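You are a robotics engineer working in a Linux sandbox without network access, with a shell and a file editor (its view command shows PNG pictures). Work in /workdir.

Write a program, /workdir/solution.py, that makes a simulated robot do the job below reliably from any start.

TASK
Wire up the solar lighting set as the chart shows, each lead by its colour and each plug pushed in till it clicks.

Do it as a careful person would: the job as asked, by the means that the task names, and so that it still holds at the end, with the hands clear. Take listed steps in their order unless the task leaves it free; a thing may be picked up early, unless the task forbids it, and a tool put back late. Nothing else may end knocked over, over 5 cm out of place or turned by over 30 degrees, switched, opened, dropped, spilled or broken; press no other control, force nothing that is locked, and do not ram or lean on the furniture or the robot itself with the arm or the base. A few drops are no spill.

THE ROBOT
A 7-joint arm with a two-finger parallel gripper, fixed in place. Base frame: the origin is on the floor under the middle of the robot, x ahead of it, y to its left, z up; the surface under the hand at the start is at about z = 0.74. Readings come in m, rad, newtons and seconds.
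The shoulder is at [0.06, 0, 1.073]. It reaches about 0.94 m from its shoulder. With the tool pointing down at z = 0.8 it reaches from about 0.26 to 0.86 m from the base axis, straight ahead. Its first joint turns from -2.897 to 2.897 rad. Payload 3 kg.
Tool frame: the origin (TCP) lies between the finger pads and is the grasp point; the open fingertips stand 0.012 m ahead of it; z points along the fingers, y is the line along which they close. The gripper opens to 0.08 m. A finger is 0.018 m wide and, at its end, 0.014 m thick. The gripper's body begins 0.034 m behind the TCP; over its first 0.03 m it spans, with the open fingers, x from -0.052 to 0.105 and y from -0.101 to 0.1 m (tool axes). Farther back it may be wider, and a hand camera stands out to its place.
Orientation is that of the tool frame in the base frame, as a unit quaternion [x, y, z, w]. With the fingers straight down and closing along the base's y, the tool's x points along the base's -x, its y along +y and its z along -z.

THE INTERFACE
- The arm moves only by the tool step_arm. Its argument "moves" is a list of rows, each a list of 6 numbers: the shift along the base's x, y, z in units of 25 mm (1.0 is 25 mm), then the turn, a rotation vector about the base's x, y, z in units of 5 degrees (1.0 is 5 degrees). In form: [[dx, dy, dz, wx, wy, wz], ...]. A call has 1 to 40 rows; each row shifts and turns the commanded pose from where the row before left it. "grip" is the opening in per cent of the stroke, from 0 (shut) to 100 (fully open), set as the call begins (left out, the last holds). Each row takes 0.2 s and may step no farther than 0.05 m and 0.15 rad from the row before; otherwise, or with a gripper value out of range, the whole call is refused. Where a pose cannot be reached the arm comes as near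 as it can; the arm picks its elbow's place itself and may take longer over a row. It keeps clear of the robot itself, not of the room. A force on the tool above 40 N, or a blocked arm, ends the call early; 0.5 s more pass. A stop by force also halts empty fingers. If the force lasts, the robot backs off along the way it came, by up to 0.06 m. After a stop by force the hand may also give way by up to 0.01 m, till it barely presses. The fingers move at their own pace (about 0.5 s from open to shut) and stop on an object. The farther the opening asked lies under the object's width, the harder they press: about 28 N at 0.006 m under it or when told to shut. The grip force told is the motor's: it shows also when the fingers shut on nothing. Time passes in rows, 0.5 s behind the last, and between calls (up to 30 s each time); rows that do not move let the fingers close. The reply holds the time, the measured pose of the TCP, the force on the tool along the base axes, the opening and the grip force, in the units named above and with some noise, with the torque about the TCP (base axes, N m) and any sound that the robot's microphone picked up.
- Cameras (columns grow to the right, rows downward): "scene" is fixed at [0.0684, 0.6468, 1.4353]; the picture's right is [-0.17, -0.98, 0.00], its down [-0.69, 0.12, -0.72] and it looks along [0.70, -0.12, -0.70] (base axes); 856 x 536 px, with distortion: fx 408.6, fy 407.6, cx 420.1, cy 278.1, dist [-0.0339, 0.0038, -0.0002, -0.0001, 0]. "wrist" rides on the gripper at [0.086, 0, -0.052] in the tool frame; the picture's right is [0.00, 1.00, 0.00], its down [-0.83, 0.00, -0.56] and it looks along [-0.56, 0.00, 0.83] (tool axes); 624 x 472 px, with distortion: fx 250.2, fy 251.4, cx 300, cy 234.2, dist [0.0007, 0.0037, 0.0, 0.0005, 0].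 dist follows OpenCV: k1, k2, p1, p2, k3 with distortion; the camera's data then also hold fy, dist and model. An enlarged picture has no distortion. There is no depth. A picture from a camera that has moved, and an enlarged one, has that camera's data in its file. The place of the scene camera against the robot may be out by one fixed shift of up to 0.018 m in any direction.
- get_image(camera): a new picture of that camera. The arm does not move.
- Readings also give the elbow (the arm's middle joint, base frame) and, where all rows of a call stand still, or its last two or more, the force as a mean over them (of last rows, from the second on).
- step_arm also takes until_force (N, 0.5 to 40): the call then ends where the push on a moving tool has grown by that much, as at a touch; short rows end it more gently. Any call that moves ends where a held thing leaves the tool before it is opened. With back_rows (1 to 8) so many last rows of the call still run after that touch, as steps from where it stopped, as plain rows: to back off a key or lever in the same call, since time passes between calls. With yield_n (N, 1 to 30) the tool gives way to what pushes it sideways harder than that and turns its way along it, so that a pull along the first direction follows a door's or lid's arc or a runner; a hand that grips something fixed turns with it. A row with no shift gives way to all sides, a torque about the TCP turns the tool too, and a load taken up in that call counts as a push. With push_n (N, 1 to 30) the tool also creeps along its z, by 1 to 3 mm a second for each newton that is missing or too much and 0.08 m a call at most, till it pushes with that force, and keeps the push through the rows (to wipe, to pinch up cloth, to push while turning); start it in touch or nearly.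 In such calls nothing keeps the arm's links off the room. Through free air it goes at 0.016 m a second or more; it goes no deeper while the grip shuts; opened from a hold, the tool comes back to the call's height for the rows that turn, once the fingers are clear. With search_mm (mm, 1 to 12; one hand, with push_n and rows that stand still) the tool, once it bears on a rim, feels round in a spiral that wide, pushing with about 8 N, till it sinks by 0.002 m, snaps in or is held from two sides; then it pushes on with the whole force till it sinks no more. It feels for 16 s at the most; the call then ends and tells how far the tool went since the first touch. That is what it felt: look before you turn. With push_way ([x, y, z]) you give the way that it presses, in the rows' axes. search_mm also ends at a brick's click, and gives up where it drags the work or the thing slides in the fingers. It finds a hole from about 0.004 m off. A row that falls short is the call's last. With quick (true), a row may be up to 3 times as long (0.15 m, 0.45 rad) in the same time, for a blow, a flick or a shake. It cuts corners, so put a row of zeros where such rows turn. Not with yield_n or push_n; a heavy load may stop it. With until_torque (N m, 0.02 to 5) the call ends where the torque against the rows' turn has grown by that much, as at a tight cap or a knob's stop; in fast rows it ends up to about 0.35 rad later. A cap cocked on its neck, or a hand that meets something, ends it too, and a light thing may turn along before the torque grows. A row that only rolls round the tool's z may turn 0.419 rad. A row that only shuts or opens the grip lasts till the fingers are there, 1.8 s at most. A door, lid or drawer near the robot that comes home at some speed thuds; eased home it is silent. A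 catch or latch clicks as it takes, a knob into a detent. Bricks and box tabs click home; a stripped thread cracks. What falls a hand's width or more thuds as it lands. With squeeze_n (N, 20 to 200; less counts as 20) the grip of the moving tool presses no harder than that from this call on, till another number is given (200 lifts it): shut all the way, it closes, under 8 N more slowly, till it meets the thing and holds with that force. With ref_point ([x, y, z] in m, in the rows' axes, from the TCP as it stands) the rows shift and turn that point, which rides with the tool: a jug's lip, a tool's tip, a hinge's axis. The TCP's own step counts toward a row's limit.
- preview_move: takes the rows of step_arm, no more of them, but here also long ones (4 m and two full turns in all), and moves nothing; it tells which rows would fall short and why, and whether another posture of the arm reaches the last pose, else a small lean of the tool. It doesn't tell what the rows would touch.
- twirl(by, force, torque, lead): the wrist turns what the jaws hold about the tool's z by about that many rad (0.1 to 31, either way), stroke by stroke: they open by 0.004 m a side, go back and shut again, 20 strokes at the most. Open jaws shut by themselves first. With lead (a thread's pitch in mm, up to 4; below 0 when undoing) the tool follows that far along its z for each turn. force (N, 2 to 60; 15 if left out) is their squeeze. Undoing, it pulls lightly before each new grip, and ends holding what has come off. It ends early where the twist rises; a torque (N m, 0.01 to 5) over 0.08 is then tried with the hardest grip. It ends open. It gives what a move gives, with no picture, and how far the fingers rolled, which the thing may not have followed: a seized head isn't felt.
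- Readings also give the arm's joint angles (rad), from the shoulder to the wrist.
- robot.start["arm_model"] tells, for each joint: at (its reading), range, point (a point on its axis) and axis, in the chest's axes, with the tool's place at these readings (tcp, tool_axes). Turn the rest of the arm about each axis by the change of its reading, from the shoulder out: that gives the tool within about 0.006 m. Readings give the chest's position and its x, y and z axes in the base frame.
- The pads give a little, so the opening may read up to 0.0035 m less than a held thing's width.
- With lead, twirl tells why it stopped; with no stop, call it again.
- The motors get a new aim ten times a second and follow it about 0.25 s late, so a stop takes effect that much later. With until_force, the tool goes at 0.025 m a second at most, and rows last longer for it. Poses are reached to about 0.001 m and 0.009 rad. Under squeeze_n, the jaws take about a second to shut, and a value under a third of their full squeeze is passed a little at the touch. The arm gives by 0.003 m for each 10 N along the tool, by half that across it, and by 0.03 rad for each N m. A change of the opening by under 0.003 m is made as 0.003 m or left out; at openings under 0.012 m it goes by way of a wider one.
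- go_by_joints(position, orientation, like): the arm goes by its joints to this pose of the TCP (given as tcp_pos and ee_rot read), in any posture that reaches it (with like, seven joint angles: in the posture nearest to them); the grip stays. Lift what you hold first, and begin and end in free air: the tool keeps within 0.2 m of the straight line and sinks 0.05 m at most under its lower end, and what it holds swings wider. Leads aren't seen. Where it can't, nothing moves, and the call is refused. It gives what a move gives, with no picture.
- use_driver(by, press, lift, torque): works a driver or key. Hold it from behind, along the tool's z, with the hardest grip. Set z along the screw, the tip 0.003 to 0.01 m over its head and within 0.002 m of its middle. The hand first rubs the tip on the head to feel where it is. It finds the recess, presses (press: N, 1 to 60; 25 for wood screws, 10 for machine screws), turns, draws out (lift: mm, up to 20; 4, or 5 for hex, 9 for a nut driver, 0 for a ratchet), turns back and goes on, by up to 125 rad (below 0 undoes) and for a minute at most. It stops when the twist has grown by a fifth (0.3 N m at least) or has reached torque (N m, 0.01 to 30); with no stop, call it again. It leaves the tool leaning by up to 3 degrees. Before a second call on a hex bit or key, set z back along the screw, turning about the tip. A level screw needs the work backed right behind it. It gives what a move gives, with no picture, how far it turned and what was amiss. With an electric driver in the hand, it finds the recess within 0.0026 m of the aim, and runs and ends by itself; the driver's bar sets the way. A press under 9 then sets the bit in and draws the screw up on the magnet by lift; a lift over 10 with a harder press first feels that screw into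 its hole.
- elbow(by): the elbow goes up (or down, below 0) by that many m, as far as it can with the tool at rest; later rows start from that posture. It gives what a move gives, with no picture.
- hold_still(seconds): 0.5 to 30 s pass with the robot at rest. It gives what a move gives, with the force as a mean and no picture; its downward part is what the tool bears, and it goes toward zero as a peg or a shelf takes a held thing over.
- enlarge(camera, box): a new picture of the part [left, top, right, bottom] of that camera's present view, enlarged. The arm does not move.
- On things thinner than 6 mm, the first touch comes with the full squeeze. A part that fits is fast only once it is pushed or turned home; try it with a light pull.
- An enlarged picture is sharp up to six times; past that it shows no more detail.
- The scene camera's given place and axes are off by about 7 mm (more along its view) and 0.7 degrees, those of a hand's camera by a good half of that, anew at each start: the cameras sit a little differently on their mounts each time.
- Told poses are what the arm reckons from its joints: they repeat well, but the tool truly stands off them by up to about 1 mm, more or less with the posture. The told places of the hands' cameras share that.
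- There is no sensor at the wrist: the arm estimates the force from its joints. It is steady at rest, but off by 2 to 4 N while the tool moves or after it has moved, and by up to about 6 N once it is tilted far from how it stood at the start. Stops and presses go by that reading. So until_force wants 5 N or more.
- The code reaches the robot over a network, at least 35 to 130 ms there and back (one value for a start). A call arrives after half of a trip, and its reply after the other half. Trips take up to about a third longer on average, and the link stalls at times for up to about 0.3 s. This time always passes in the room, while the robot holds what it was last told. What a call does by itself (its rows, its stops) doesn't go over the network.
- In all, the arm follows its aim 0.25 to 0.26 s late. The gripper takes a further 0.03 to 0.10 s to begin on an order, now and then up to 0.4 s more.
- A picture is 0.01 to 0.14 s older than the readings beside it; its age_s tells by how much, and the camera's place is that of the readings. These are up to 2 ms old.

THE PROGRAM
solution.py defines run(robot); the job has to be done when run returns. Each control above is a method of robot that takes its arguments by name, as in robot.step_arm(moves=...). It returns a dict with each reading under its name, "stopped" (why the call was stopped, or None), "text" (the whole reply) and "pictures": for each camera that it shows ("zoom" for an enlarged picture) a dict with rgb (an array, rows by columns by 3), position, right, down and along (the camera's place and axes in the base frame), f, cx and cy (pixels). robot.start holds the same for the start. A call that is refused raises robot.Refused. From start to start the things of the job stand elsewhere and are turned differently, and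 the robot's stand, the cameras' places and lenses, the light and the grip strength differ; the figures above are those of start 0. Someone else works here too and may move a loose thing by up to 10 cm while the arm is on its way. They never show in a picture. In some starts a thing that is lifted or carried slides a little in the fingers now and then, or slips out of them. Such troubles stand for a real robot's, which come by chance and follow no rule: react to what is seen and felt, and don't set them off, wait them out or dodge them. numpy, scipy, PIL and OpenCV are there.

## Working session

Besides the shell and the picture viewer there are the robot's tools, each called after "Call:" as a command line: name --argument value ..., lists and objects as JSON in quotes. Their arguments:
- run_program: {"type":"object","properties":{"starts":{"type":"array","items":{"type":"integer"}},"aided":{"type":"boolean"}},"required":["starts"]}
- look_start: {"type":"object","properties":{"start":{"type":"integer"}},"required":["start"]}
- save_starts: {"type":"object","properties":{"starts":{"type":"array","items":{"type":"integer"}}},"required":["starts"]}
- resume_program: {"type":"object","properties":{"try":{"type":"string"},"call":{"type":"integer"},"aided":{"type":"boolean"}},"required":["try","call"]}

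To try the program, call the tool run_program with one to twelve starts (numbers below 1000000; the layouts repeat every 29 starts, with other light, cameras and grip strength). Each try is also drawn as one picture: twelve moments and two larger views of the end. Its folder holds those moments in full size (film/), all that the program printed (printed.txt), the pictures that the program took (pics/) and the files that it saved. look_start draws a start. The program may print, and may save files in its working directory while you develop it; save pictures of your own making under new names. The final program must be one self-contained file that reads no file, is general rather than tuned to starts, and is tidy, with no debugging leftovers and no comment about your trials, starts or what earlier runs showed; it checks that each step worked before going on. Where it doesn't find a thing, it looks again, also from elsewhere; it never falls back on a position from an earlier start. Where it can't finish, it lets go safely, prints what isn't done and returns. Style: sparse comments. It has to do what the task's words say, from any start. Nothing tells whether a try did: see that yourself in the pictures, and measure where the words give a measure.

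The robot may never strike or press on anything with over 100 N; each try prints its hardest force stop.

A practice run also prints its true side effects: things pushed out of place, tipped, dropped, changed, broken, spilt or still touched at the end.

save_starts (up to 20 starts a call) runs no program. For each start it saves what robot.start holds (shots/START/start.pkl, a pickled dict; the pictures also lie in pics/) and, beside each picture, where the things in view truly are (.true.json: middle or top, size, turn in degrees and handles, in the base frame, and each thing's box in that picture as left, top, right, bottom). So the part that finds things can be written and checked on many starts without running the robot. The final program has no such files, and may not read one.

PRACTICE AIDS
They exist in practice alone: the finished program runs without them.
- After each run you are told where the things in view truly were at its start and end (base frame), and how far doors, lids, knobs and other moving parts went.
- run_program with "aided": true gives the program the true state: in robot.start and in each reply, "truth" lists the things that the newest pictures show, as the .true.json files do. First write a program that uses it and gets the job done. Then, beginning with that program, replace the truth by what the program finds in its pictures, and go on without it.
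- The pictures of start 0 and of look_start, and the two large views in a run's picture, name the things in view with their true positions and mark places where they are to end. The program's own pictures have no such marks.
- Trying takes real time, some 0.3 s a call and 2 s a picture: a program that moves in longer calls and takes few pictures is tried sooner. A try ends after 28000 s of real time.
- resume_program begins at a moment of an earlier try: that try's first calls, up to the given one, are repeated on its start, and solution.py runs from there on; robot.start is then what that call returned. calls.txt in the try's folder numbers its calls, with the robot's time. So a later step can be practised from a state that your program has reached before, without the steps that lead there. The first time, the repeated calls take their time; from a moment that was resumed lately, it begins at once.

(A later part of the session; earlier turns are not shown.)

```bash
cd /workdir && ls && wc -l src/*.py && ls runs/023_start31
```

```text
__pycache__
build.sh
cam.py
dv.py
e1.py
e2.py
e3.py
e4.py
e5.py
e6.py
e7.py
ed.py
final.py
jl.py
lay.py
lg.sh
lib0.py
mkres.py
mont.py
pics
ring.py
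runs
shim.py
shots
solution.py
src
src_v1
start0
sv.py
t1.py
t10.py
t11.py
t12.py
t13.py
t14.py
t15.py
t2.py
t3.py
t4.py
t5.py
t6.py
t7.py
t8.py
t9.py
tmp
x1.py
x2.py
x3.py
x4.py
x5.py
x6.py
  224 src/a_base.py
  147 src/b_board.py
   71 src/c_chart.py
  273 src/d_leads.py
  325 src/e_room.py
  304 src/f_job.py
 1344 total
calls.txt
film
film.png
hand.png
log.pkl
pics
printed.txt
solution.py
```

View /workdir/runs/023_start31/hand.png

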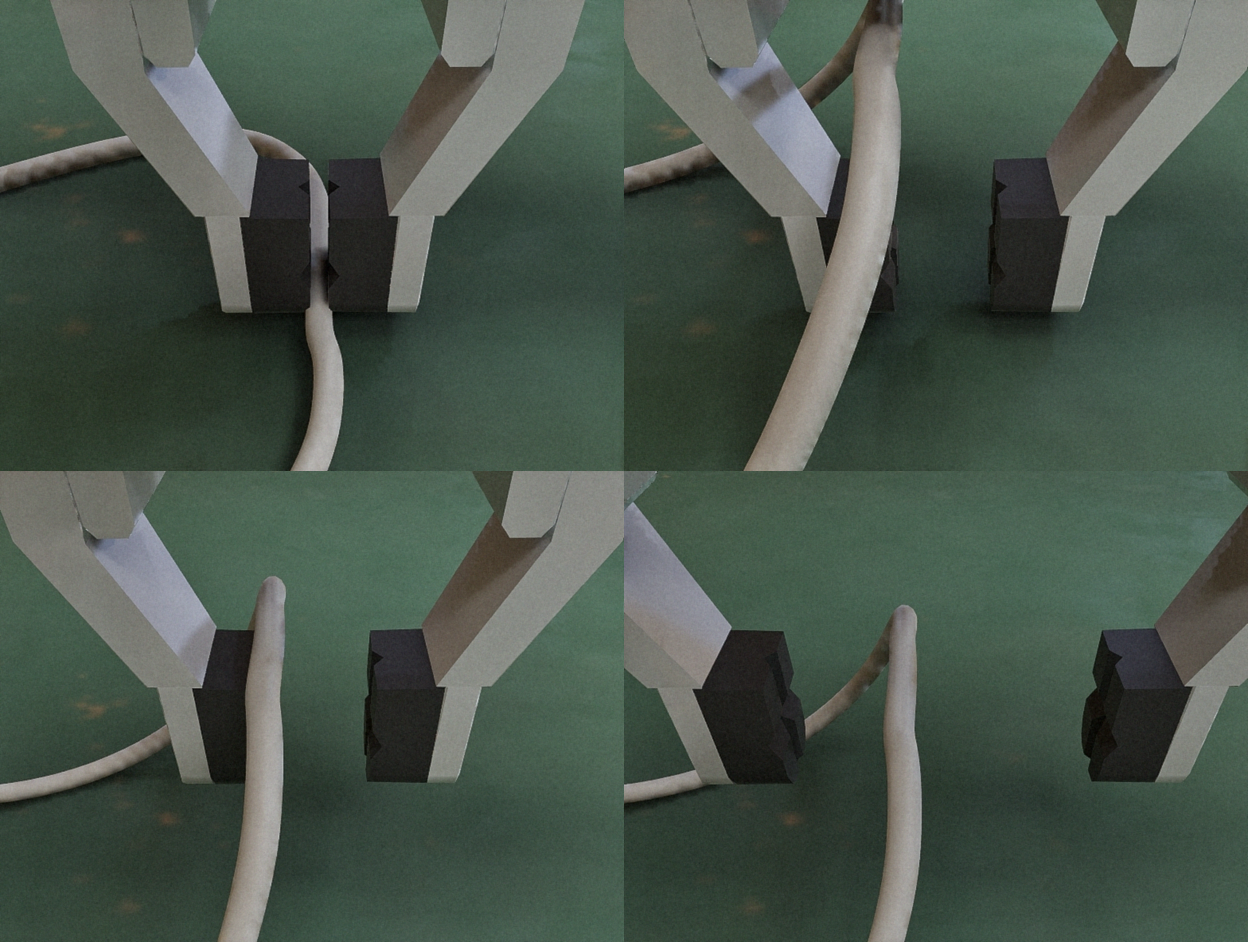

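```bash
cd /workdir && cat src/a_base.py src/d_leads.py
```

```text
"""Wires the solar lighting set: reads the chart, then plugs in each lead end by end."""
import itertools

import cv2
import numpy as np
from scipy import ndimage
from scipy.optimize import least_squares
from scipy.spatial import cKDTree
from scipy.spatial.transform import Rotation

TABLE = 0.74
UP = np.array([0.0, 0.0, 1.0])
COLOURS = ("yellow", "red", "white")

# The hand camera in the tool frame; its axes are right, down, along.
CAMERA_AT = np.array([0.086, 0.0, -0.052])
CAMERA_LEAN = np.radians(34.3)
CAMERA_AXES = np.array([[0.0, 1.0, 0.0],
                        [-np.cos(CAMERA_LEAN), 0.0, -np.sin(CAMERA_LEAN)],
                        [-np.sin(CAMERA_LEAN), 0.0, np.cos(CAMERA_LEAN)]])

# The set's parts (m).
SOCKETS = 10
SOCKET_HEIGHT = 0.040
SOCKET_RADIUS = 0.0032
BOARD_LEDGE = 0.003
PLUG_RADIUS = 0.0065
PLUG_BODY = 0.028
PLUG_PIN = 0.009
PLUG_LENGTH = 0.038
CABLE_RADIUS = 0.0022
CABLE_LENGTH = 0.355
CABLE_STEP = 0.003


class GiveUp(Exception):
    pass


def heading(yaw):
    return np.array([np.cos(yaw), np.sin(yaw), 0.0])


def wrap(angle):
    return (angle + np.pi) % (2 * np.pi) - np.pi


def tool_axes(yaw, tilt, roll=0.0):
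    """Fingers down, leaning by tilt toward the heading yaw, with the camera behind them."""
    turn = Rotation.from_euler("ZXY", [yaw, roll, -tilt]).as_matrix()
    return turn * np.array([-1.0, 1.0, -1.0])


def pose(position, yaw, tilt, roll=0.0):
    return np.r_[position, yaw, tilt, roll]


def shifted(start, by):
    return np.r_[start[:3] + by, start[3:]]


def camera_pose(target, distance, yaw, elevation, roll=0.0):
    """The tool pose that has the target in the middle of the picture."""
    tilt = np.pi / 2 - CAMERA_LEAN - elevation
    axes = tool_axes(yaw, tilt, roll)
    return pose(target - axes @ (CAMERA_AT + distance * CAMERA_AXES[2]), yaw, tilt, roll)


class Arm:
    """Moves through poses [x, y, z, yaw, tilt, roll] and keeps track of the commanded one."""

    def __init__(self, robot):
        self.robot = robot
        self.aim = np.zeros(6)
        self.sounds = ""
        self.take(robot.start)
        self.aim = self.now.copy()

    def take(self, reply):
        self.reply = reply
        self.tcp = np.array(reply["tcp_pos"], float)
        self.axes = Rotation.from_quat(reply["ee_rot"]).as_matrix()
        yaw, roll, pitch = Rotation.from_matrix(self.axes * np.array([-1.0, 1.0, -1.0])).as_euler("ZXY")
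        self.now = pose(self.tcp, self.aim[3] + wrap(yaw - self.aim[3]), -pitch, roll)
        self.force = np.array(reply["ft_force"], float)
        self.width = reply["gripper_width"]
        self.sounds += str(reply.get("heard", ""))

    def rows(self, poses, speed, turn=0.12):
        rows, last = [], self.aim
        for goal in poses:
            change = goal - last
            count = int(max(1, np.ceil(np.linalg.norm(change[:3]) / speed),
                            np.ceil(np.linalg.norm(change[3:]) / turn)))
            frames = [tool_axes(*(last + change * i / count)[3:]) for i in range(count + 1)]
            for before, after in zip(frames, frames[1:]):
                rotation = Rotation.from_matrix(after @ before.T).as_rotvec()
                rows.append(np.r_[change[:3] / count / 0.025, rotation / np.radians(5)].tolist())
            last = goal
        return rows

    def step(self, *poses, speed=0.04, **options):
        """Runs through the poses as commanded; False if the arm was stopped on the way."""
        rows = self.rows(poses, speed)
        self.aim = poses[-1].copy()
        for first in range(0, len(rows), 40):
            self.take(self.robot.step_arm(moves=rows[first:first + 40], **options))
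            if self.reply["stopped"] or "out of reach" in self.reply["text"]:
                self.aim = self.now.copy()
                return False
        return True

    def near(self, goal, distance=0.003, angle=0.02):
        return (np.linalg.norm(self.now[:3] - goal[:3]) < distance
                and np.abs(self.now[3:] - goal[3:]).max() < angle)

    def move(self, *poses, **options):
        """A move through free air; True if the last pose was reached."""
        if not self.step(*poses, **options):
            return False
        if not self.near(poses[-1]):
            self.aim = self.now.copy()
            self.step(poses[-1], **options)
        return self.near(poses[-1])

    def settle(self, goal):
        """Takes up what the arm lacks of a pose that it has just gone to."""
        for _ in range(2):
            if not self.near(goal, 0.0006, 0.012):
                self.aim = self.now.copy()
                self.step(goal)

    def hindrance(self, *poses):
        """Why the arm would fall short on its way through the poses; empty if it wouldn't."""
        for speed, turn in ((0.04, 0.12), (0.1, 0.25), (0.3, 0.5), (1.0, 1.0)):
            rows = self.rows(poses, speed, turn)
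            if len(rows) <= 40:
                break
        text = self.robot.preview_move(moves=rows[:40])["text"]
        return text if "fall short" in text else ""

    def swing(self, goal, elbow):
        """Takes up the pose with the elbow out to one side (1 or -1) or up (0); for free air only."""
        bearing = np.arctan2(goal[1], goal[0])
        like = np.array([bearing + 1.6 * elbow, 0.65 if elbow else -0.1, -1.85 * elbow, 2.0, 0.5 * elbow, 1.55,
                         bearing - goal[3] - 0.5 * elbow])
        if self.near(goal) and np.abs(like - self.reply["joint angles"]).max() < 0.6:
            return True
        try:
            self.take(self.robot.go_by_joints(position=goal[:3].tolist(), like=like.tolist(),
                                              orientation=Rotation.from_matrix(tool_axes(*goal[3:])).as_quat().tolist()))
        except self.robot.Refused:
            return False
        self.now[3] = goal[3] + wrap(self.now[3] - goal[3])
        self.aim = self.now.copy()
        return self.move(goal)

    def grip(self, opening):
        return self.step(self.aim, grip=min(100.0, opening / 0.0008))


class View:
    """A picture of the hand camera; mount is the camera's place and misturn in its own axes."""

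    def __init__(self, picture, tcp, mount):
        self.rgb = picture.get("rgb")
        self.focal = np.array([picture["f"], picture.get("fy", picture["f"])], float)
        self.middle = np.array([picture["cx"], picture["cy"]], float)
        self.told_axes = np.array([picture["right"], picture["down"], picture["along"]], float)
        self.tcp = tcp
        self.remount(mount)

    def remount(self, mount):
        self.place = self.tcp + mount[:3] @ self.told_axes
        self.axes = Rotation.from_rotvec(mount[3:]).as_matrix() @ self.told_axes

    def project(self, points):
        local = (points - self.place) @ self.axes.T
        return local[..., :2] / np.maximum(local[..., 2:], 1e-4) * self.focal + self.middle

    def sees(self, points):
        pixels = self.project(points)
        return ((pixels >= 1) & (pixels <= np.array(self.rgb.shape[1::-1]) - 2)).all(-1)

    def sample(self, points, image=None):
        """The picture's values at a 2D array of points; zero outside it."""
        pixels = np.clip(self.project(points), -9, 9999).astype(np.float32)
        image = self.rgb if image is None else image
        return cv2.remap(image.astype(np.float32), pixels, None, cv2.INTER_LINEAR)


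class Camera:
    def __init__(self, arm):
        self.arm = arm
        picture = arm.robot.start["pictures"]["wrist"]
        self.lens = {key: picture[key] for key in ("f", "cx", "cy")}
        self.size = np.array(picture["rgb"].shape[1::-1])
        self.mount = np.r_[CAMERA_AXES @ CAMERA_AT, np.zeros(3)]
        self.cloth = None

    def look(self, points=None):
        """Takes a picture, enlarged so that the given points just fit into it."""
        robot = self.arm.robot
        if points is None:
            return View(robot.get_image(camera="wrist")["pictures"]["wrist"], self.arm.tcp, self.mount)
        right, down, along = CAMERA_AXES @ self.arm.axes.T
        whole = View(dict(self.lens, right=right, down=down, along=along), self.arm.tcp, self.mount)
        pixels = np.clip(whole.project(np.reshape(points, (-1, 3))), 0, self.size)
        low, high = pixels.min(0), pixels.max(0)
        span = self.size * np.clip(((high - low) / self.size).max(), 1 / 6, 0.9)
        corner = np.clip((low + high - span) / 2, 0, self.size - span)
        box = [int(round(value)) for value in np.r_[corner, corner + span]]
        return View(robot.enlarge(camera="wrist", box=box)["pictures"]["zoom"], self.arm.tcp, self.mount)


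def grid(origin, across, down, columns, rows):
    return origin + np.multiply.outer(columns, across)[None] + np.multiply.outer(rows, down)[:, None]


def cloth_colour(rgb):
    """The colour of the green table top, the reference for all other colours."""
    pixels = rgb.reshape(-1, 3).astype(float)
    green = (pixels[:, 1] > 1.12 * pixels[:, 0]) & (pixels[:, 1] > 1.02 * pixels[:, 2]) & (pixels[:, 1] > 30)
    return np.median(pixels[green], 0) if green.sum() > 500 else None


def ramp(values, low, high):
    return np.clip((values - low) / (high - low), 0.0, 1.0)


def tint_of(view, cloth):
    """The picture's colours over the cloth's, with uneven light evened out."""
    tint = (view.rgb / cloth).astype(np.float32)
    weight = is_cloth(cv2.blur(tint, (3, 3))).astype(np.float32)
    light = (cv2.blur(tint[..., 1] * weight, (91, 91)) + 0.01) / (cv2.blur(weight, (91, 91)) + 0.01)
    return tint / light[..., None]


def colour_shares(tint):
    """How well each pixel matches each lead colour, from 0 to 1."""
    red, green, blue = np.moveaxis(tint, -1, 0)
    warmth, blueness = red / np.maximum(green, 0.05), blue / np.maximum(green, 0.05)
    return {
        "yellow": ramp(blueness, 0.82, 0.66) * ramp(warmth, 1.1, 1.25) * ramp(warmth, 2.3, 2.0) * ramp(red, 0.8, 1.2),
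        "red": ramp(warmth, 1.6, 2.3) * ramp(blueness, 0.65, 0.85) * ramp(red, 0.5, 0.8),
        "white": ramp(blueness, 0.96, 1.06) * ramp(warmth, 1.08, 1.18) * ramp(warmth, 1.9, 1.6) * ramp(green, 1.0, 1.4),
    }


class Plug:
    """front is the middle of the body's front face; socket is set while the plug is seated."""

    def __init__(self, colour, front, yaw, pitch=0.0, socket=None):
        self.colour, self.front, self.yaw, self.pitch, self.socket = colour, front, yaw, pitch, socket
        self.axis = np.cos(pitch) * heading(yaw) + np.sin(pitch) * UP
        self.left = heading(yaw + np.pi / 2)
        self.mate, self.cable, self.doubt = None, None, 0.0

    def at(self, back, side=0.0):
        return self.front - np.multiply.outer(back, self.axis) + np.multiply.outer(side, self.left)

    def patch(self, backs, sides):
        return self.at(*np.meshgrid(backs, sides)).reshape(-1, 3)

    def beads(self):
        """The plug as rows of (x, y, z, radius)."""
        backs = np.array([-0.007, -0.002, 0.005, 0.011, 0.017, 0.023, 0.031, 0.036])
        return np.c_[self.at(backs), np.where((backs > 0) & (backs < PLUG_BODY), PLUG_RADIUS, 0.0035)]

    def middle(self):
        return (self.front + self.mate.front) / 2

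    def loose_ends(self):
        return (self.socket is None) + (self.mate.socket is None)

    def spine(self):
        """Points along the whole lead, a millimetre apart."""
        line = np.vstack([self.front, self.cable, self.mate.front])
        lengths = np.r_[0, np.cumsum(np.linalg.norm(np.diff(line, axis=0), axis=1))]
        return np.transpose([np.interp(np.arange(0, lengths[-1], 0.001), lengths, values) for values in line.T])


def cable_heights(count, first_seated, last_seated):
    """A cable slopes down from a seated plug until it lies on the table."""
    slope = SOCKET_HEIGHT - 0.255 * CABLE_STEP * np.arange(count)
    return TABLE + np.maximum(np.maximum(slope * first_seated, slope[::-1] * last_seated), CABLE_RADIUS)


class Plan:
    """The table before the board as seen from above, with a layer for each lead colour."""
    PIXEL = 0.001
    NO_LINK = 30.0

    def __init__(self, views, board, cloth):
        self.eye = views[0].place
        self.origin = board.at(-0.04, -0.66, PLUG_RADIUS)
        self.frame = np.array([-board.ahead, board.left])
        points = grid(self.origin, board.left, -board.ahead, np.arange(1320) * self.PIXEL, np.arange(640) * self.PIXEL)
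        self.layers = {colour: np.zeros(points.shape[:2], np.float32) for colour in COLOURS}
        bare = np.zeros(points.shape[:2], np.float32)
        for view in views:
            tint = tint_of(view, cloth)
            bare = np.maximum(bare, view.sample(points, is_cloth(cv2.blur(tint, (3, 3)))))
            for colour, share in colour_shares(tint).items():
                self.layers[colour] = np.maximum(self.layers[colour], view.sample(points, share))
        self.filled = np.minimum(sum(self.layers.values()), 1.0)
        self.table = cv2.erode(cv2.morphologyEx(bare, cv2.MORPH_CLOSE, np.ones((41, 41))), np.ones((41, 41)))
        self.unseen = ~np.any([view.sees(points) for view in views], axis=0)
        self.before_board = board.gap(points) > 0.008

    def along_rays(self, points, heights):
        rays = points - self.eye
        return self.eye + rays * ((heights - self.eye[2]) / rays[..., 2])[..., None]

    def flatten(self, points):
        """Where points above or below the plan's level appear on it."""
        return self.along_rays(points, self.origin[2])

    def read(self, layer, points):
        cells = (points - self.origin) @ self.frame.T / self.PIXEL
        return ndimage.map_coordinates(layer, np.moveaxis(cells, -1, 0), order=1)

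    def on_table(self, points):
        return self.read(self.table, points) > 0.5

    def shows(self, plug):
        body = plug.patch(np.arange(0.014, 0.034, 0.002), [-0.003, 0.0, 0.003])
        return self.read(self.layers[plug.colour], self.flatten(body)).mean() > 0.45

    def lies_under(self, plug, other):
        """Whether the other lead's colour shows where the two leads cross."""
        spine = self.flatten(plug.spine())
        shared = spine[cKDTree(self.flatten(other.spine())).query(spine)[0] < 0.0017]
        return (self.read(self.layers[other.colour], shared) - self.read(self.layers[plug.colour], shared)).sum() > 0.4

    def plugs(self, colour, count):
        """The likeliest loose plugs: a wide body with a boot behind it and nothing ahead of it."""
        own = self.layers[colour]
        seen = 0.45 * own + 0.55 * self.filled
        wide = cv2.distanceTransform(((seen > 0.3) & self.before_board).astype(np.uint8), cv2.DIST_L2, 3) > 4
        cells = np.argwhere(wide & (cv2.blur(own, (15, 15)) > 0.25))
        middles = self.origin + cells[cells.sum(1) % 2 == 0] @ self.frame * self.PIXEL
        if not len(middles):
            return []
        yaws = np.arange(-np.pi, np.pi, 0.09)
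        scores = []
        for yaw in yaws:
            model = Plug(colour, PLUG_BODY / 2 * heading(yaw), yaw)
            parts = ((1.0, seen, model.patch(np.linspace(0.001, 0.026, 8), [-0.0052, -0.002, 0.002, 0.0052])),
                     (0.3, seen, model.patch(np.linspace(0.031, 0.042, 4), [-0.0015, 0.0015])),
                     (-0.3, own, model.patch([-0.004, -0.006], [-0.004, 0.0, 0.004])),
                     (-0.2, own, model.patch([0.033, 0.037], [-0.0065, 0.0065])),
                     (-0.3, own, model.patch(np.linspace(0.002, 0.026, 4), [-0.0095, 0.0095])))
            scores.append(sum(weight * self.read(layer, middles[:, None] + part).mean(1)
                              for weight, layer, part in parts))
        scores = np.array(scores)
        found = []
        while len(found) < count and scores.max() > 0.75:
            turn, cell = np.unravel_index(scores.argmax(), scores.shape)
            plug = Plug(colour, middles[cell] + PLUG_BODY / 2 * heading(yaws[turn]), yaws[turn])
            plug.doubt = 20 * (1.3 - scores.max())
            found.append(plug)
            offsets = middles - middles[cell]
            scores[:, (np.abs(offsets @ plug.axis) < 0.026) & (np.abs(offsets @ plug.left) < 0.009)] = 0
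        return found

    def tail(self, plug):
        end, before = self.flatten(plug.at(np.array([PLUG_LENGTH, PLUG_BODY])))
        return end, np.arctan2(*(end - before)[1::-1])

    def trace(self, plug, others):
        """Follows the cable from a plug by a beam search.

        Gives (cost, path) for ending at each of the others and, last, for ending wherever it leads.
        """
        turns = np.r_[-0.55, -0.37, np.linspace(-0.24, 0.24, 9), 0.37, 0.55]
        match = cv2.GaussianBlur(0.3 * self.layers[plug.colour] + 0.7 * self.filled, (0, 0), 1.2)
        match[self.unseen] = 0.6
        place, yaw = self.tail(plug)
        paths = (place + np.multiply.outer(np.linspace(-0.003, 0.003, 5), plug.left))[:, None]
        yaws, costs = np.full(5, yaw), np.zeros(5)
        goals = [self.tail(other) for other in others]
        best = [(np.inf, None)] * (len(others) + 1)
        for count in range(1, int(1.15 * CABLE_LENGTH / CABLE_STEP)):
            yaws = (yaws[:, None] + turns).ravel()
            parents = np.arange(len(yaws)) // len(turns)
            places = paths[parents, -1] + CABLE_STEP * np.c_[np.cos(yaws), np.sin(yaws), np.zeros(len(yaws))]
            costs = (costs[:, None] + 6.0 * turns ** 2).ravel() + 0.8 - self.read(match, places)
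            order = np.argsort(costs)
            cells = np.round(np.c_[places[order, :2] / 0.002, yaws[order] / 0.15]) @ [1e7, 1e3, 1]
            keep = order[np.sort(np.unique(cells, return_index=True)[1])[:200]]
            yaws, costs = yaws[keep], costs[keep]
            paths = np.concatenate([paths[parents[keep]], places[keep, None]], axis=1)
            for number, (goal, goal_yaw) in enumerate(goals):
                total = (costs + np.linalg.norm(paths[:, -1] - goal, axis=1) / 0.002
                         + 6.0 * wrap(yaws - goal_yaw + np.pi) ** 2 + ((count * CABLE_STEP - CABLE_LENGTH) / 0.025) ** 2)
                if total.min() < best[number][0]:
                    best[number] = total.min(), paths[total.argmin()]
            if count == int(CABLE_LENGTH / CABLE_STEP):
                best[-1] = costs[0] + 22.0, paths[0]
        return best

    def leads(self, colour, wires, seated):
        """The plugs of one colour, each with its mate and cable; fewer if a lead can't be made out."""
        ends = seated + self.plugs(colour, 2 * len(wires) - len(seated) + 1)
        links = {}
        for first, plug in enumerate(ends):
            *closed, (cost, path) = self.trace(plug, ends[first + 1:])
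            links[first, -1 - first] = cost + plug.doubt, path
            for second, (cost, path) in enumerate(closed, first + 1):
                sockets = plug.socket, ends[second].socket
                if sockets[1] is None or tuple(sorted(sockets)) in wires:
                    links[first, second] = cost + plug.doubt + ends[second].doubt, path
        good = [pair for pair in links if links[pair][0] < self.NO_LINK]
        choices = [pairs for count in range(len(wires) + 1) for pairs in itertools.combinations(good, count)
                   if len(set(np.ravel(pairs))) == 2 * count]
        chosen = min(choices, key=lambda pairs: sum(links[pair][0] - self.NO_LINK - 10 * (pair[0] < len(seated))
                                                    - 10 * (0 <= pair[1] < len(seated)) for pair in pairs))
        plugs = []
        for first, second in chosen:
            plug, path = ends[first], links[first, second][1]
            if second >= 0:
                mate = ends[second]
            else:
                yaw = np.arctan2(*(path[-1] - path[-5])[1::-1])
                mate = Plug(colour, path[-1] + PLUG_LENGTH * heading(yaw), yaw)
                mate.doubt = self.NO_LINK
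            plug.mate, mate.mate = mate, plug
            plug.cable = self.along_rays(path, cable_heights(len(path), plug.socket is not None, mate.socket is not None))
            mate.cable = plug.cable[::-1]
            plugs += [plug, mate]
        return plugs


def body_points(plug, places, radius):
    """places are rows of (back, left, up), the last two in radii."""
    return plug.at(places[:, 0], radius * places[:, 1]) + radius * places[:, 2:] * np.cross(plug.axis, plug.left)


def outline(plug, view):
    """Places on the outline of the plug's body as the view shows it, and its normals in the picture."""
    angles = np.linspace(0, 2 * np.pi, 36, endpoint=False)
    rims = np.array([(back, np.cos(angle), np.sin(angle)) for back in (0.0, PLUG_BODY) for angle in angles])
    pixels = view.project(body_points(plug, rims, PLUG_RADIUS))
    scale = view.focal[0] / np.linalg.norm(plug.front - view.place)
    hull = cv2.convexHull(pixels.astype(np.float32), returnPoints=False).ravel()
    places, normals = [], []
    for first, second in zip(hull, np.roll(hull, -1)):
        run = pixels[second] - pixels[first]
        normal = np.array([run[1], -run[0]]) / np.linalg.norm(run)
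        count = max(1, int(np.linalg.norm(run) / scale / 0.001))
        for share in (np.arange(count) + 0.5) / count:
            places.append(rims[first] + share * (rims[second] - rims[first]))
            normals.append(normal * np.sign(normal @ (pixels[first] - pixels.mean(0))))
    places, normals = np.array(places), np.array(normals)
    points = body_points(plug, places, PLUG_RADIUS)
    boot = view.project(plug.at(PLUG_BODY + np.linspace(0.0, 0.015, 8)))
    keep = view.sees(points) & (np.linalg.norm(view.project(points)[:, None] - boot, axis=2).min(1) > 0.005 * scale)
    return places[keep], normals[keep], scale


def fit_plug(plug, views, cloth, spread):
    """Fits the plug's outline to the views; spread is the doubt (back, left, up, yaw, pitch) beforehand.

    Gives the fitted plug and the share of its outline that lies on an edge of its colour.
    """
    shares = [cv2.GaussianBlur(colour_shares(tint_of(view, cloth))[plug.colour], (0, 0), 1.0) for view in views]

    def varied(values):
        middle = plug.at(PLUG_BODY / 2 + values[0], values[1]) + values[2] * UP
        moved = Plug(plug.colour, middle, plug.yaw + values[3], plug.pitch + values[4], plug.socket)
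        moved.front = moved.at(-PLUG_BODY / 2)
        return moved

    def misses(values, edges):
        return np.concatenate([((view.project(body_points(varied(values), places, PLUG_RADIUS + values[5])) - found)
                                * normals).sum(1) / scale for view, places, normals, found, scale in edges])

    values, doubt = np.zeros(6), np.r_[spread, 0.0002]
    for reach in (0.005, 0.003, 0.0015, 0.001):
        edges, total = [], 0
        for view, share in zip(views, shares):
            places, normals, scale = outline(varied(values), view)
            steps = np.arange(-reach * scale, reach * scale, 0.25)
            lines = (view.project(body_points(varied(values), places, PLUG_RADIUS))[:, None]
                     + steps[:, None] * normals[:, None])
            profile = ndimage.map_coordinates(share, np.moveaxis(lines, -1, 0)[::-1], order=1, mode="nearest")
            fall = -ndimage.gaussian_filter1d(profile, 4.0, axis=1, order=1)
            best = (fall * (1 - 0.3 * (steps / steps[0]) ** 2)).argmax(1)
            clear = fall.max(1) > 0.02
            edges.append((view, places[clear], normals[clear], lines[np.arange(len(best)), best][clear], scale))
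            total += len(places)
        if sum(len(edge[1]) for edge in edges) < 12:
            return plug, 0.0
        values = least_squares(lambda values: np.r_[misses(values, edges) / (0.2 * reach), 0.7 * values / doubt],
                               values, loss="soft_l1", x_scale=doubt).x
    return varied(values), (np.abs(misses(values, edges)) < 0.0005).sum() / total
```

```bash
cd /workdir && cat src/e_room.py
```

```text
# The grasp leans so that the hand clears the devices ahead and its camera clears the table behind.
GRASP_TILT = np.radians(31.5)
GRASP_BACK = 0.024
GRASP_RISE = 0.0093
PLUG_OPENING = 0.021
CABLE_OPENING = 0.016

# Low and high corners, in the tool frame, of the fingers, the palm, the box ahead of it and the camera.
HAND = np.array([[[-0.009, -0.026, -0.034], [0.009, 0.026, 0.012]],
                 [[-0.032, -0.103, -0.160], [0.032, 0.103, -0.034]],
                 [[-0.053, -0.050, -0.160], [0.000, 0.050, -0.044]],
                 [[0.000, -0.050, -0.110], [0.105, 0.050, -0.050]]])


def lowest(tilt):
    """The height of the TCP with the fingertips just off the table."""
    return TABLE + 0.0012 + 0.012 * np.cos(tilt) + 0.009 * abs(np.sin(tilt))


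def cable_beads(cable):
    return np.c_[cable, np.full(len(cable), CABLE_RADIUS)]


def finger_room(grasp, beads, opening):
    """How far the open fingers stay from the beads when they come straight down to the grasp."""
    yaw, tilt = grasp[3], max(grasp[4], 1e-3)
    offsets, radius = beads[:, :3] - grasp[:3], beads[:, 3]
    top = beads[:, 2] + radius - TABLE
    ahead = offsets @ heading(yaw) - 0.012 * np.sin(tilt) + 0.009 * np.cos(tilt)
    outside = np.max([np.abs(offsets @ heading(yaw + np.pi / 2)) - opening / 2 - 0.014,
                      ahead - np.minimum(top / np.tan(tilt), 0.018 * np.cos(tilt)),
                      -ahead - top * np.tan(tilt)], axis=0)
    return (outside - radius).min(initial=1.0)


def box_room(goal, points, boxes):
    local = ((points - goal[:3]) @ tool_axes(*goal[3:]))[:, None]
    return np.maximum(boxes[:, 0] - local, local - boxes[:, 1]).max(2).min(initial=1.0)


def nearness(shapes, points, far, close):
    """For each shape, from 0 where it stays far from all the points to 1 where it comes close to one."""
    distances = cKDTree(points[:, :2]).query(shapes[..., :2], distance_upper_bound=far)[0]
    return ramp(distances.min(-1), far, close)


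class Room:
    """Where the leads lie and how much room they and the devices leave to the hand."""

    def __init__(self, board, wires, seated, plugs):
        self.board, self.wires, self.seated, self.plugs = board, wires, seated, plugs
        profile = ([(0.0, height) for height in np.arange(0.0, 0.115, 0.01)]
                   + [(-back, 0.11 + back) for back in np.arange(0.015, 0.15, 0.015)])
        self.solid = np.array([board.at(gap, side, height) for gap, height in profile
                               for side in np.arange(-board.length / 2, board.length / 2, 0.01)]
                              + [board.sockets[socket] - gap * board.ahead + rise * UP for socket in seated
                                 for gap in (0.01, 0.02, 0.03, 0.04) for rise in (0.007, -0.005, -0.017, -0.029)])

    def hand_room(self, goal):
        return box_room(goal, self.solid, HAND)

    def kept_off(self, goal):
        while self.hand_room(goal) < 0.008:
            goal = shifted(goal, -0.005 * self.board.ahead)
        return goal

    def way_out(self, start):
        """From open fingers at a plug or a cable up into free air."""
        board = self.board
        backward = board.gap(start[:3]) < 0.04
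        clear = shifted(start, -0.04 * tool_axes(*start[3:])[:, 2] if backward else 0.04 * UP)
        above = self.kept_off(shifted(clear, 0.06 * UP - 0.03 * backward * board.ahead))
        return [clear, above, np.r_[board.at(0.22, np.clip(board.side(start[:3]), -0.3, 0.3), 0.27), start[3:]]]

    def other_leads(self, plug):
        return [other for other in self.plugs[::2] if other not in (plug, plug.mate)]

    def beads(self, plug, skipped):
        """All plugs and cables but a stretch of this plug's cable."""
        cables = [other.cable for other in self.other_leads(plug)] + [np.delete(plug.cable, skipped, axis=0)]
        return np.vstack([other.beads() for other in self.plugs if other is not plug] + list(map(cable_beads, cables)))

    def grasp(self, plug):
        tilt = min(GRASP_TILT + plug.pitch, np.radians(33))
        place = plug.at(GRASP_BACK) + GRASP_RISE * np.cross(plug.axis, plug.left)
        place[2] = max(place[2], lowest(tilt))
        return pose(place, self.board.yaw + wrap(plug.yaw - self.board.yaw), tilt)

    def leeway(self, plug):
        """The room to spare when the plug is taken as it lies."""
        grasp, beads = self.grasp(plug), self.beads(plug, slice(0, 25))
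        tops = beads[:, :3] + np.outer(beads[:, 3], UP)
        tall = tops[(tops[:, 2] > TABLE + 0.012) & (beads[:, 3] > CABLE_RADIUS)]
        return min(finger_room(grasp, beads, PLUG_OPENING), self.hand_room(grasp) - 0.004,
                   box_room(grasp, tall, HAND[3:] * [1, 0.6, 1]))

    def cable_grasp(self, plug, step):
        """The upright grasp on the cable, heading for the plug, and the room to spare there."""
        yaw = np.arctan2(*(plug.cable[step - 3] - plug.cable[step + 3])[1::-1])
        grasp = pose(np.r_[plug.cable[step, :2], lowest(0.0)], yaw, 0.0)
        beads = self.beads(plug, slice(max(step - 12, 0), step + 12))
        raised = plug.cable[step, 2] > TABLE + 0.012
        return grasp, min(finger_room(grasp, beads, CABLE_OPENING), self.hand_room(grasp) - 0.004) - raised

    def wire(self, plug):
        """The chart's pair of sockets for this plug's lead, from left to right."""
        wires = [wire[1:] for wire in self.wires if wire[0] == plug.colour]
        taken = [wire for wire in wires if {plug.socket, plug.mate.socket} & set(wire)]
        if taken:
            return taken[0]
        spare = [wire for wire in wires if not set(wire) & set(self.seated)]
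        middles = [self.board.side(lead.middle()) for lead in self.plugs[::2]
                   if lead.colour == plug.colour and lead.loose_ends() == 2]
        middle = self.board.side(plug.middle())
        if len(middles) == len(spare):
            return sorted(spare)[sum(other > middle for other in middles)]
        return min(spare, key=lambda wire: abs(self.sides(wire).mean() - middle), default=None)

    def sides(self, wire):
        return self.board.side(self.board.sockets[list(wire)])

    def socket(self, plug):
        wire = self.wire(plug)
        if plug.mate.socket is not None:
            return sum(wire) - plug.mate.socket
        return wire[0] if self.board.side(plug.front) > self.board.side(plug.mate.front) else wire[1]

    def loop(self, plug):
        """Where this plug's cable will run once the lead is wired."""
        first, second = self.board.sockets[list(self.wire(plug))] - PLUG_LENGTH * self.board.ahead
        angles = np.linspace(0, np.pi, int(CABLE_LENGTH / CABLE_STEP))
        depth = 0.155 - 0.17 * np.linalg.norm(first - second)
        across = np.sign(np.cos(angles)) * np.abs(np.cos(angles)) ** 0.6
        loop = ((first + second) / 2 + np.outer(across, (first - second) / 2)
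                - np.outer(depth * np.sin(angles), self.board.ahead))
        loop[:, 2] = cable_heights(len(loop), True, True)
        return loop


class Planner:
    """Ranks what could be done next.

    tried lists the places where the hand has been at work in vain, relaid the wires whose leads it has moved.
    """
    GRIP_ZONE = np.array([0.008, 0.020, 0.032])

    def __init__(self, room, plan, tried, relaid):
        self.room, self.board, self.plan, self.relaid = room, room.board, plan, relaid
        self.tried = np.reshape(tried, (-1, 3))
        self.open = [lead for lead in room.plugs[::2] if lead.loose_ends() and room.wire(lead)]

    def failures(self, places):
        return (np.linalg.norm((places[..., None, :] - self.tried)[..., :2], axis=-1) < 0.01).sum(-1)

    def others(self, plug):
        return [lead for lead in self.open if lead not in (plug, plug.mate)]

    def can_take(self, plug):
        return (plug.doubt < Plan.NO_LINK and self.failures(plug.front) < 2
                and abs(wrap(plug.yaw - self.board.yaw)) < 2.2 and self.room.leeway(plug) > 0.0)

    def buried(self, plug):
        return sum(self.plan.lies_under(plug, other) for other in self.others(plug))

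    def covers(self, plug):
        """How many leads would be caught under this one once it is wired."""
        loop = cable_beads(self.room.loop(plug))
        return sum(any(finger_room(self.room.grasp(end), loop, PLUG_OPENING) < 0.002
                       or nearness(end.cable[:40], loop, 0.005, 0.004) > 0
                       for end in (other, other.mate) if end.socket is None) for other in self.others(plug))

    def remote(self, plug, middles):
        """How far beyond a short carry to its sockets a lead lies that has its plugs about these points."""
        left, right = self.room.sides(self.room.wire(plug))
        aside = np.abs(self.board.side(middles) - (left + right) / 2) - (left - right) / 2
        return np.maximum(np.maximum(aside - 0.09, self.board.gap(middles) - 0.3), 0.0)

    def as_it_lies(self, plug):
        return np.vstack([end.at(self.GRIP_ZONE) for end in (plug, plug.mate)])[None], plug.spine()[None, ::4]

    def ready(self, plug):
        """Whether the lead can be wired from where it lies without getting mixed up with others."""
        if self.buried(plug) or self.covers(plug):
            return False
        return plug.loose_ends() == 1 or (self.remote(plug, plug.middle()) == 0 and (
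            self.can_take(plug) and self.can_take(plug.mate) or self.clutter(plug, *self.as_it_lies(plug))[0][0] < 0.5))

    def clutter(self, plug, grips, shapes):
        """For ways that a lead could lie: how much it is mixed up with others now, and with their loops later."""
        now, later = np.zeros(len(shapes)), np.zeros(len(shapes))
        for other in self.room.other_leads(plug):
            spine = other.spine()[::3]
            now += 2.0 * nearness(grips, spine, 0.035, 0.026)
            now += (1.0 if other in self.open else 0.1) * nearness(shapes, spine, 0.02, 0.008)
            if other in self.open:
                zones = np.vstack([end.at(self.GRIP_ZONE) for end in (other, other.mate)])
                now += 2.0 * nearness(shapes, zones, 0.035, 0.026)
                loop = self.room.loop(other)
                later += nearness(grips, loop, 0.038, 0.028) + nearness(shapes, loop, 0.016, 0.008)
        return now, later

    def untidiness(self, plug, grips, shapes, ready=None):
        now, later = self.clutter(plug, grips, shapes)
        middles = grips.mean(1) + self.GRIP_ZONE[1] * self.board.ahead
        remote = self.remote(plug, middles)
        if ready is None:
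            ready = (remote == 0) & (now < 0.3) & (not self.covers(plug))
        way = np.linalg.norm(middles - self.board.at(0.1, self.room.sides(self.room.wire(plug)).mean()), axis=1)
        return now + way + np.where(ready, 0.0, 1.0 + later + 0.6 * (remote > 0))

    def spots(self, reach):
        """Points on the table and headings for a grasp that ends that far behind the plugs' fronts."""
        gaps, sides, turns = (values.ravel() for values in np.meshgrid(
            np.arange(0.085, 0.3, 0.015), np.arange(-0.46, 0.47, 0.015), [0.0, -0.5, 0.5]))
        ways = np.c_[np.cos(self.board.yaw + turns), np.sin(self.board.yaw + turns), np.zeros(len(turns))]
        fronts = self.board.middle - np.outer(gaps, self.board.ahead) + np.outer(sides, self.board.left)
        places = fronts - reach * ways
        usable = (self.plan.on_table(places) & self.plan.on_table(fronts) & (np.linalg.norm(places[:, :2], axis=1) > 0.36)
                  & (np.linalg.norm(fronts[:, :2], axis=1) < 0.8))
        return places[usable], ways[usable], turns[usable]

    def laying(self, grasp, way, place, new_way, reach, height):
        """Paths that lift the cable off what lies toward way and lay it at place, with that part toward new_way."""
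        turn = wrap(np.arctan2(new_way[1], new_way[0]) - np.arctan2(way[1], way[0]))
        end = np.r_[place[:2], grasp[2] + 0.003, grasp[3] + turn, 0.0, 0.0]

        def arc(foot, toward, drag):
            swing = [(reach * (1 - np.cos(angle)) + drag * min(1.0, 2 * angle), (reach + 0.008) * np.sin(angle))
                     for angle in (0.15, 0.5, 0.85, 1.2, np.pi / 2)]
            return [self.room.kept_off(shifted(foot, forward * toward + up * UP))
                    for forward, up in swing + [(reach + drag, height)]]

        path = np.array([grasp] + arc(grasp, way, 0.0) + arc(end, new_way, 0.15 * reach)[::-1] + [end])
        mean = path[[0, -1], 3].mean() - self.board.yaw
        offsets = sorted(np.pi * np.arange(-3, 4), key=lambda offset: abs(mean + offset))[:2]
        return [list(path + offset * np.eye(6)[3]) for offset in offsets]

    def best_step(self, plug, steps, penalty):
        """The best of these places along the cable for a grasp, or None."""
        options = []
        for step in steps:
            grasp, room = self.room.cable_grasp(plug, step)
            if room > 0.0005:
                options.append((penalty(step) + ramp(room, 0.008, 0.0) + self.failures(grasp[:3]), step, grasp))
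        return min(options, key=lambda option: option[0], default=None)

    def relaying(self, plug):
        """(rank, plug, paths) for lifting a loose lead by its bend and laying it in a better place."""
        count = len(plug.cable)
        found = self.best_step(plug, range(count // 2 - 20, count // 2 + 21, 2), lambda step: abs(step - count // 2) / 12)
        if found is None:
            return []
        trouble, step, grasp = found
        legs = np.array([step, count - step]) / count * CABLE_LENGTH + PLUG_LENGTH - 0.022
        along = heading(grasp[3])
        way = np.cross(UP, along) * np.sign((plug.spine().mean(0) - grasp[:3]) @ np.cross(UP, along))
        hands = np.sign(along @ np.cross(UP, way)) * np.array([1.0, -1.0])
        places, ways, turns = self.spots(legs.max())

        def laid(outline):
            forward, across = np.transpose(outline)[..., None]
            return places[:, None] + forward * ways[:, None] + across * np.cross(UP, ways)[:, None]

        grips = laid([(leg - back, 0.028 * hand) for leg, hand in zip(legs, hands) for back in self.GRIP_ZONE])
        shapes = laid([(0.0, 0.0)] + [(forward, hand * min(0.033, 0.015 + forward))
                                      for leg, hand in zip(legs, hands) for forward in np.linspace(0.004, leg, 15)])
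        costs = self.untidiness(plug, grips, shapes) + 0.3 * np.abs(turns) + 0.5 * self.failures(places)
        present = self.untidiness(plug, *self.as_it_lies(plug), self.ready(plug))[0]
        gain = present - costs.min(initial=present)
        rank = ((3.0 - 0.1 * gain if gain > 0.45 else 7.5) + 0.4 * trouble + 2.5 * self.buried(plug)
                + 1.2 * self.relaid.count(self.room.wire(plug)))
        return [(rank, plug, [path for spot in self.apart(places, costs) for path in
                              self.laying(grasp, way, places[spot], ways[spot], legs.max(), legs.max() + 0.055)])]

    def freeing(self, plug):
        """(rank, plug, paths) for taking the cable behind a plug and laying that end where it can be taken."""
        found = self.best_step(plug, range(5, 60, 2), lambda step: step / 12)
        if found is None:
            return []
        trouble, step, grasp = found
        reach = step * CABLE_STEP + PLUG_LENGTH
        places, ways, turns = self.spots(reach)
        grips, shapes = (places[:, None] + forward[:, None] * ways[:, None]
                         for forward in (reach - self.GRIP_ZONE, np.linspace(-0.03, reach, 12)))
        goal = self.board.at(0.09, self.board.side(self.board.sockets[self.room.socket(plug)]))
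        costs = (self.clutter(plug, grips, shapes)[0] + 2.0 * nearness(grips, plug.mate.at(np.arange(0, 0.1, 0.01)), 0.04, 0.026)
                 + 3 * np.linalg.norm(places + reach * ways - goal, axis=1) + 0.3 * np.abs(turns) + self.failures(places))
        paths = [path for spot in self.apart(places, costs)
                 for path in self.laying(grasp, heading(grasp[3]), places[spot], ways[spot], 0.03, 0.07)]
        if plug.mate.socket is not None:
            slack = CABLE_LENGTH - step * CABLE_STEP - 0.02
            paths = [path for path in paths if np.linalg.norm(np.array(path)[len(path) // 2:, :3] - plug.cable[-1], axis=1).max() < slack]
        rank = 1.5 if plug.mate.socket is not None else 2.5 if self.ready(plug) else 6.5
        return [(rank + 0.3 * trouble + 2.5 * self.buried(plug), plug, paths)]

    @staticmethod
    def apart(places, costs):
        """The three cheapest spots that lie apart from each other."""
        chosen = []
        for spot in np.argsort(costs):
            if len(chosen) < 3 and all(np.linalg.norm(places[spot] - places[other]) > 0.03 for other in chosen):
                chosen.append(spot)
        return chosen

    def plugging(self, plug):
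        """The rank of putting this plug in next."""
        room, board = self.room, self.board
        rank = 0.3 * ramp(room.leeway(plug), 0.005, 0.0) + 0.6 * self.failures(plug.front)
        if plug.mate.socket is None:
            own, other = room.sides([room.socket(plug), room.socket(plug.mate)])
            passing = max(0.0, 0.05 - (own - board.side(plug.mate.front)) * np.sign(own - other))
            rank += 1.0 + np.linalg.norm(board.at(0, own) - plug.front) + 3 * passing
        if not self.ready(plug):
            rank += 3.5 + self.covers(plug) + self.buried(plug) + 0.5 * (plug.mate.socket is None and not self.can_take(plug.mate))
        return rank

    def choices(self):
        """Pairs of a plug and the paths for moving its cable, or None for putting it in; best first."""
        ends = [end for lead in self.open for end in (lead, lead.mate) if end.socket is None]
        ranked = [(self.plugging(end), end, None) for end in ends if self.can_take(end)]
        ranked += [choice for end in ends if not self.can_take(end) for choice in self.freeing(end)]
        ranked += [choice for lead in self.open if lead.loose_ends() == 2 for choice in self.relaying(lead)]
        return [(plug, paths) for _, plug, paths in sorted(ranked, key=lambda choice: choice[0]) if paths != []]
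```

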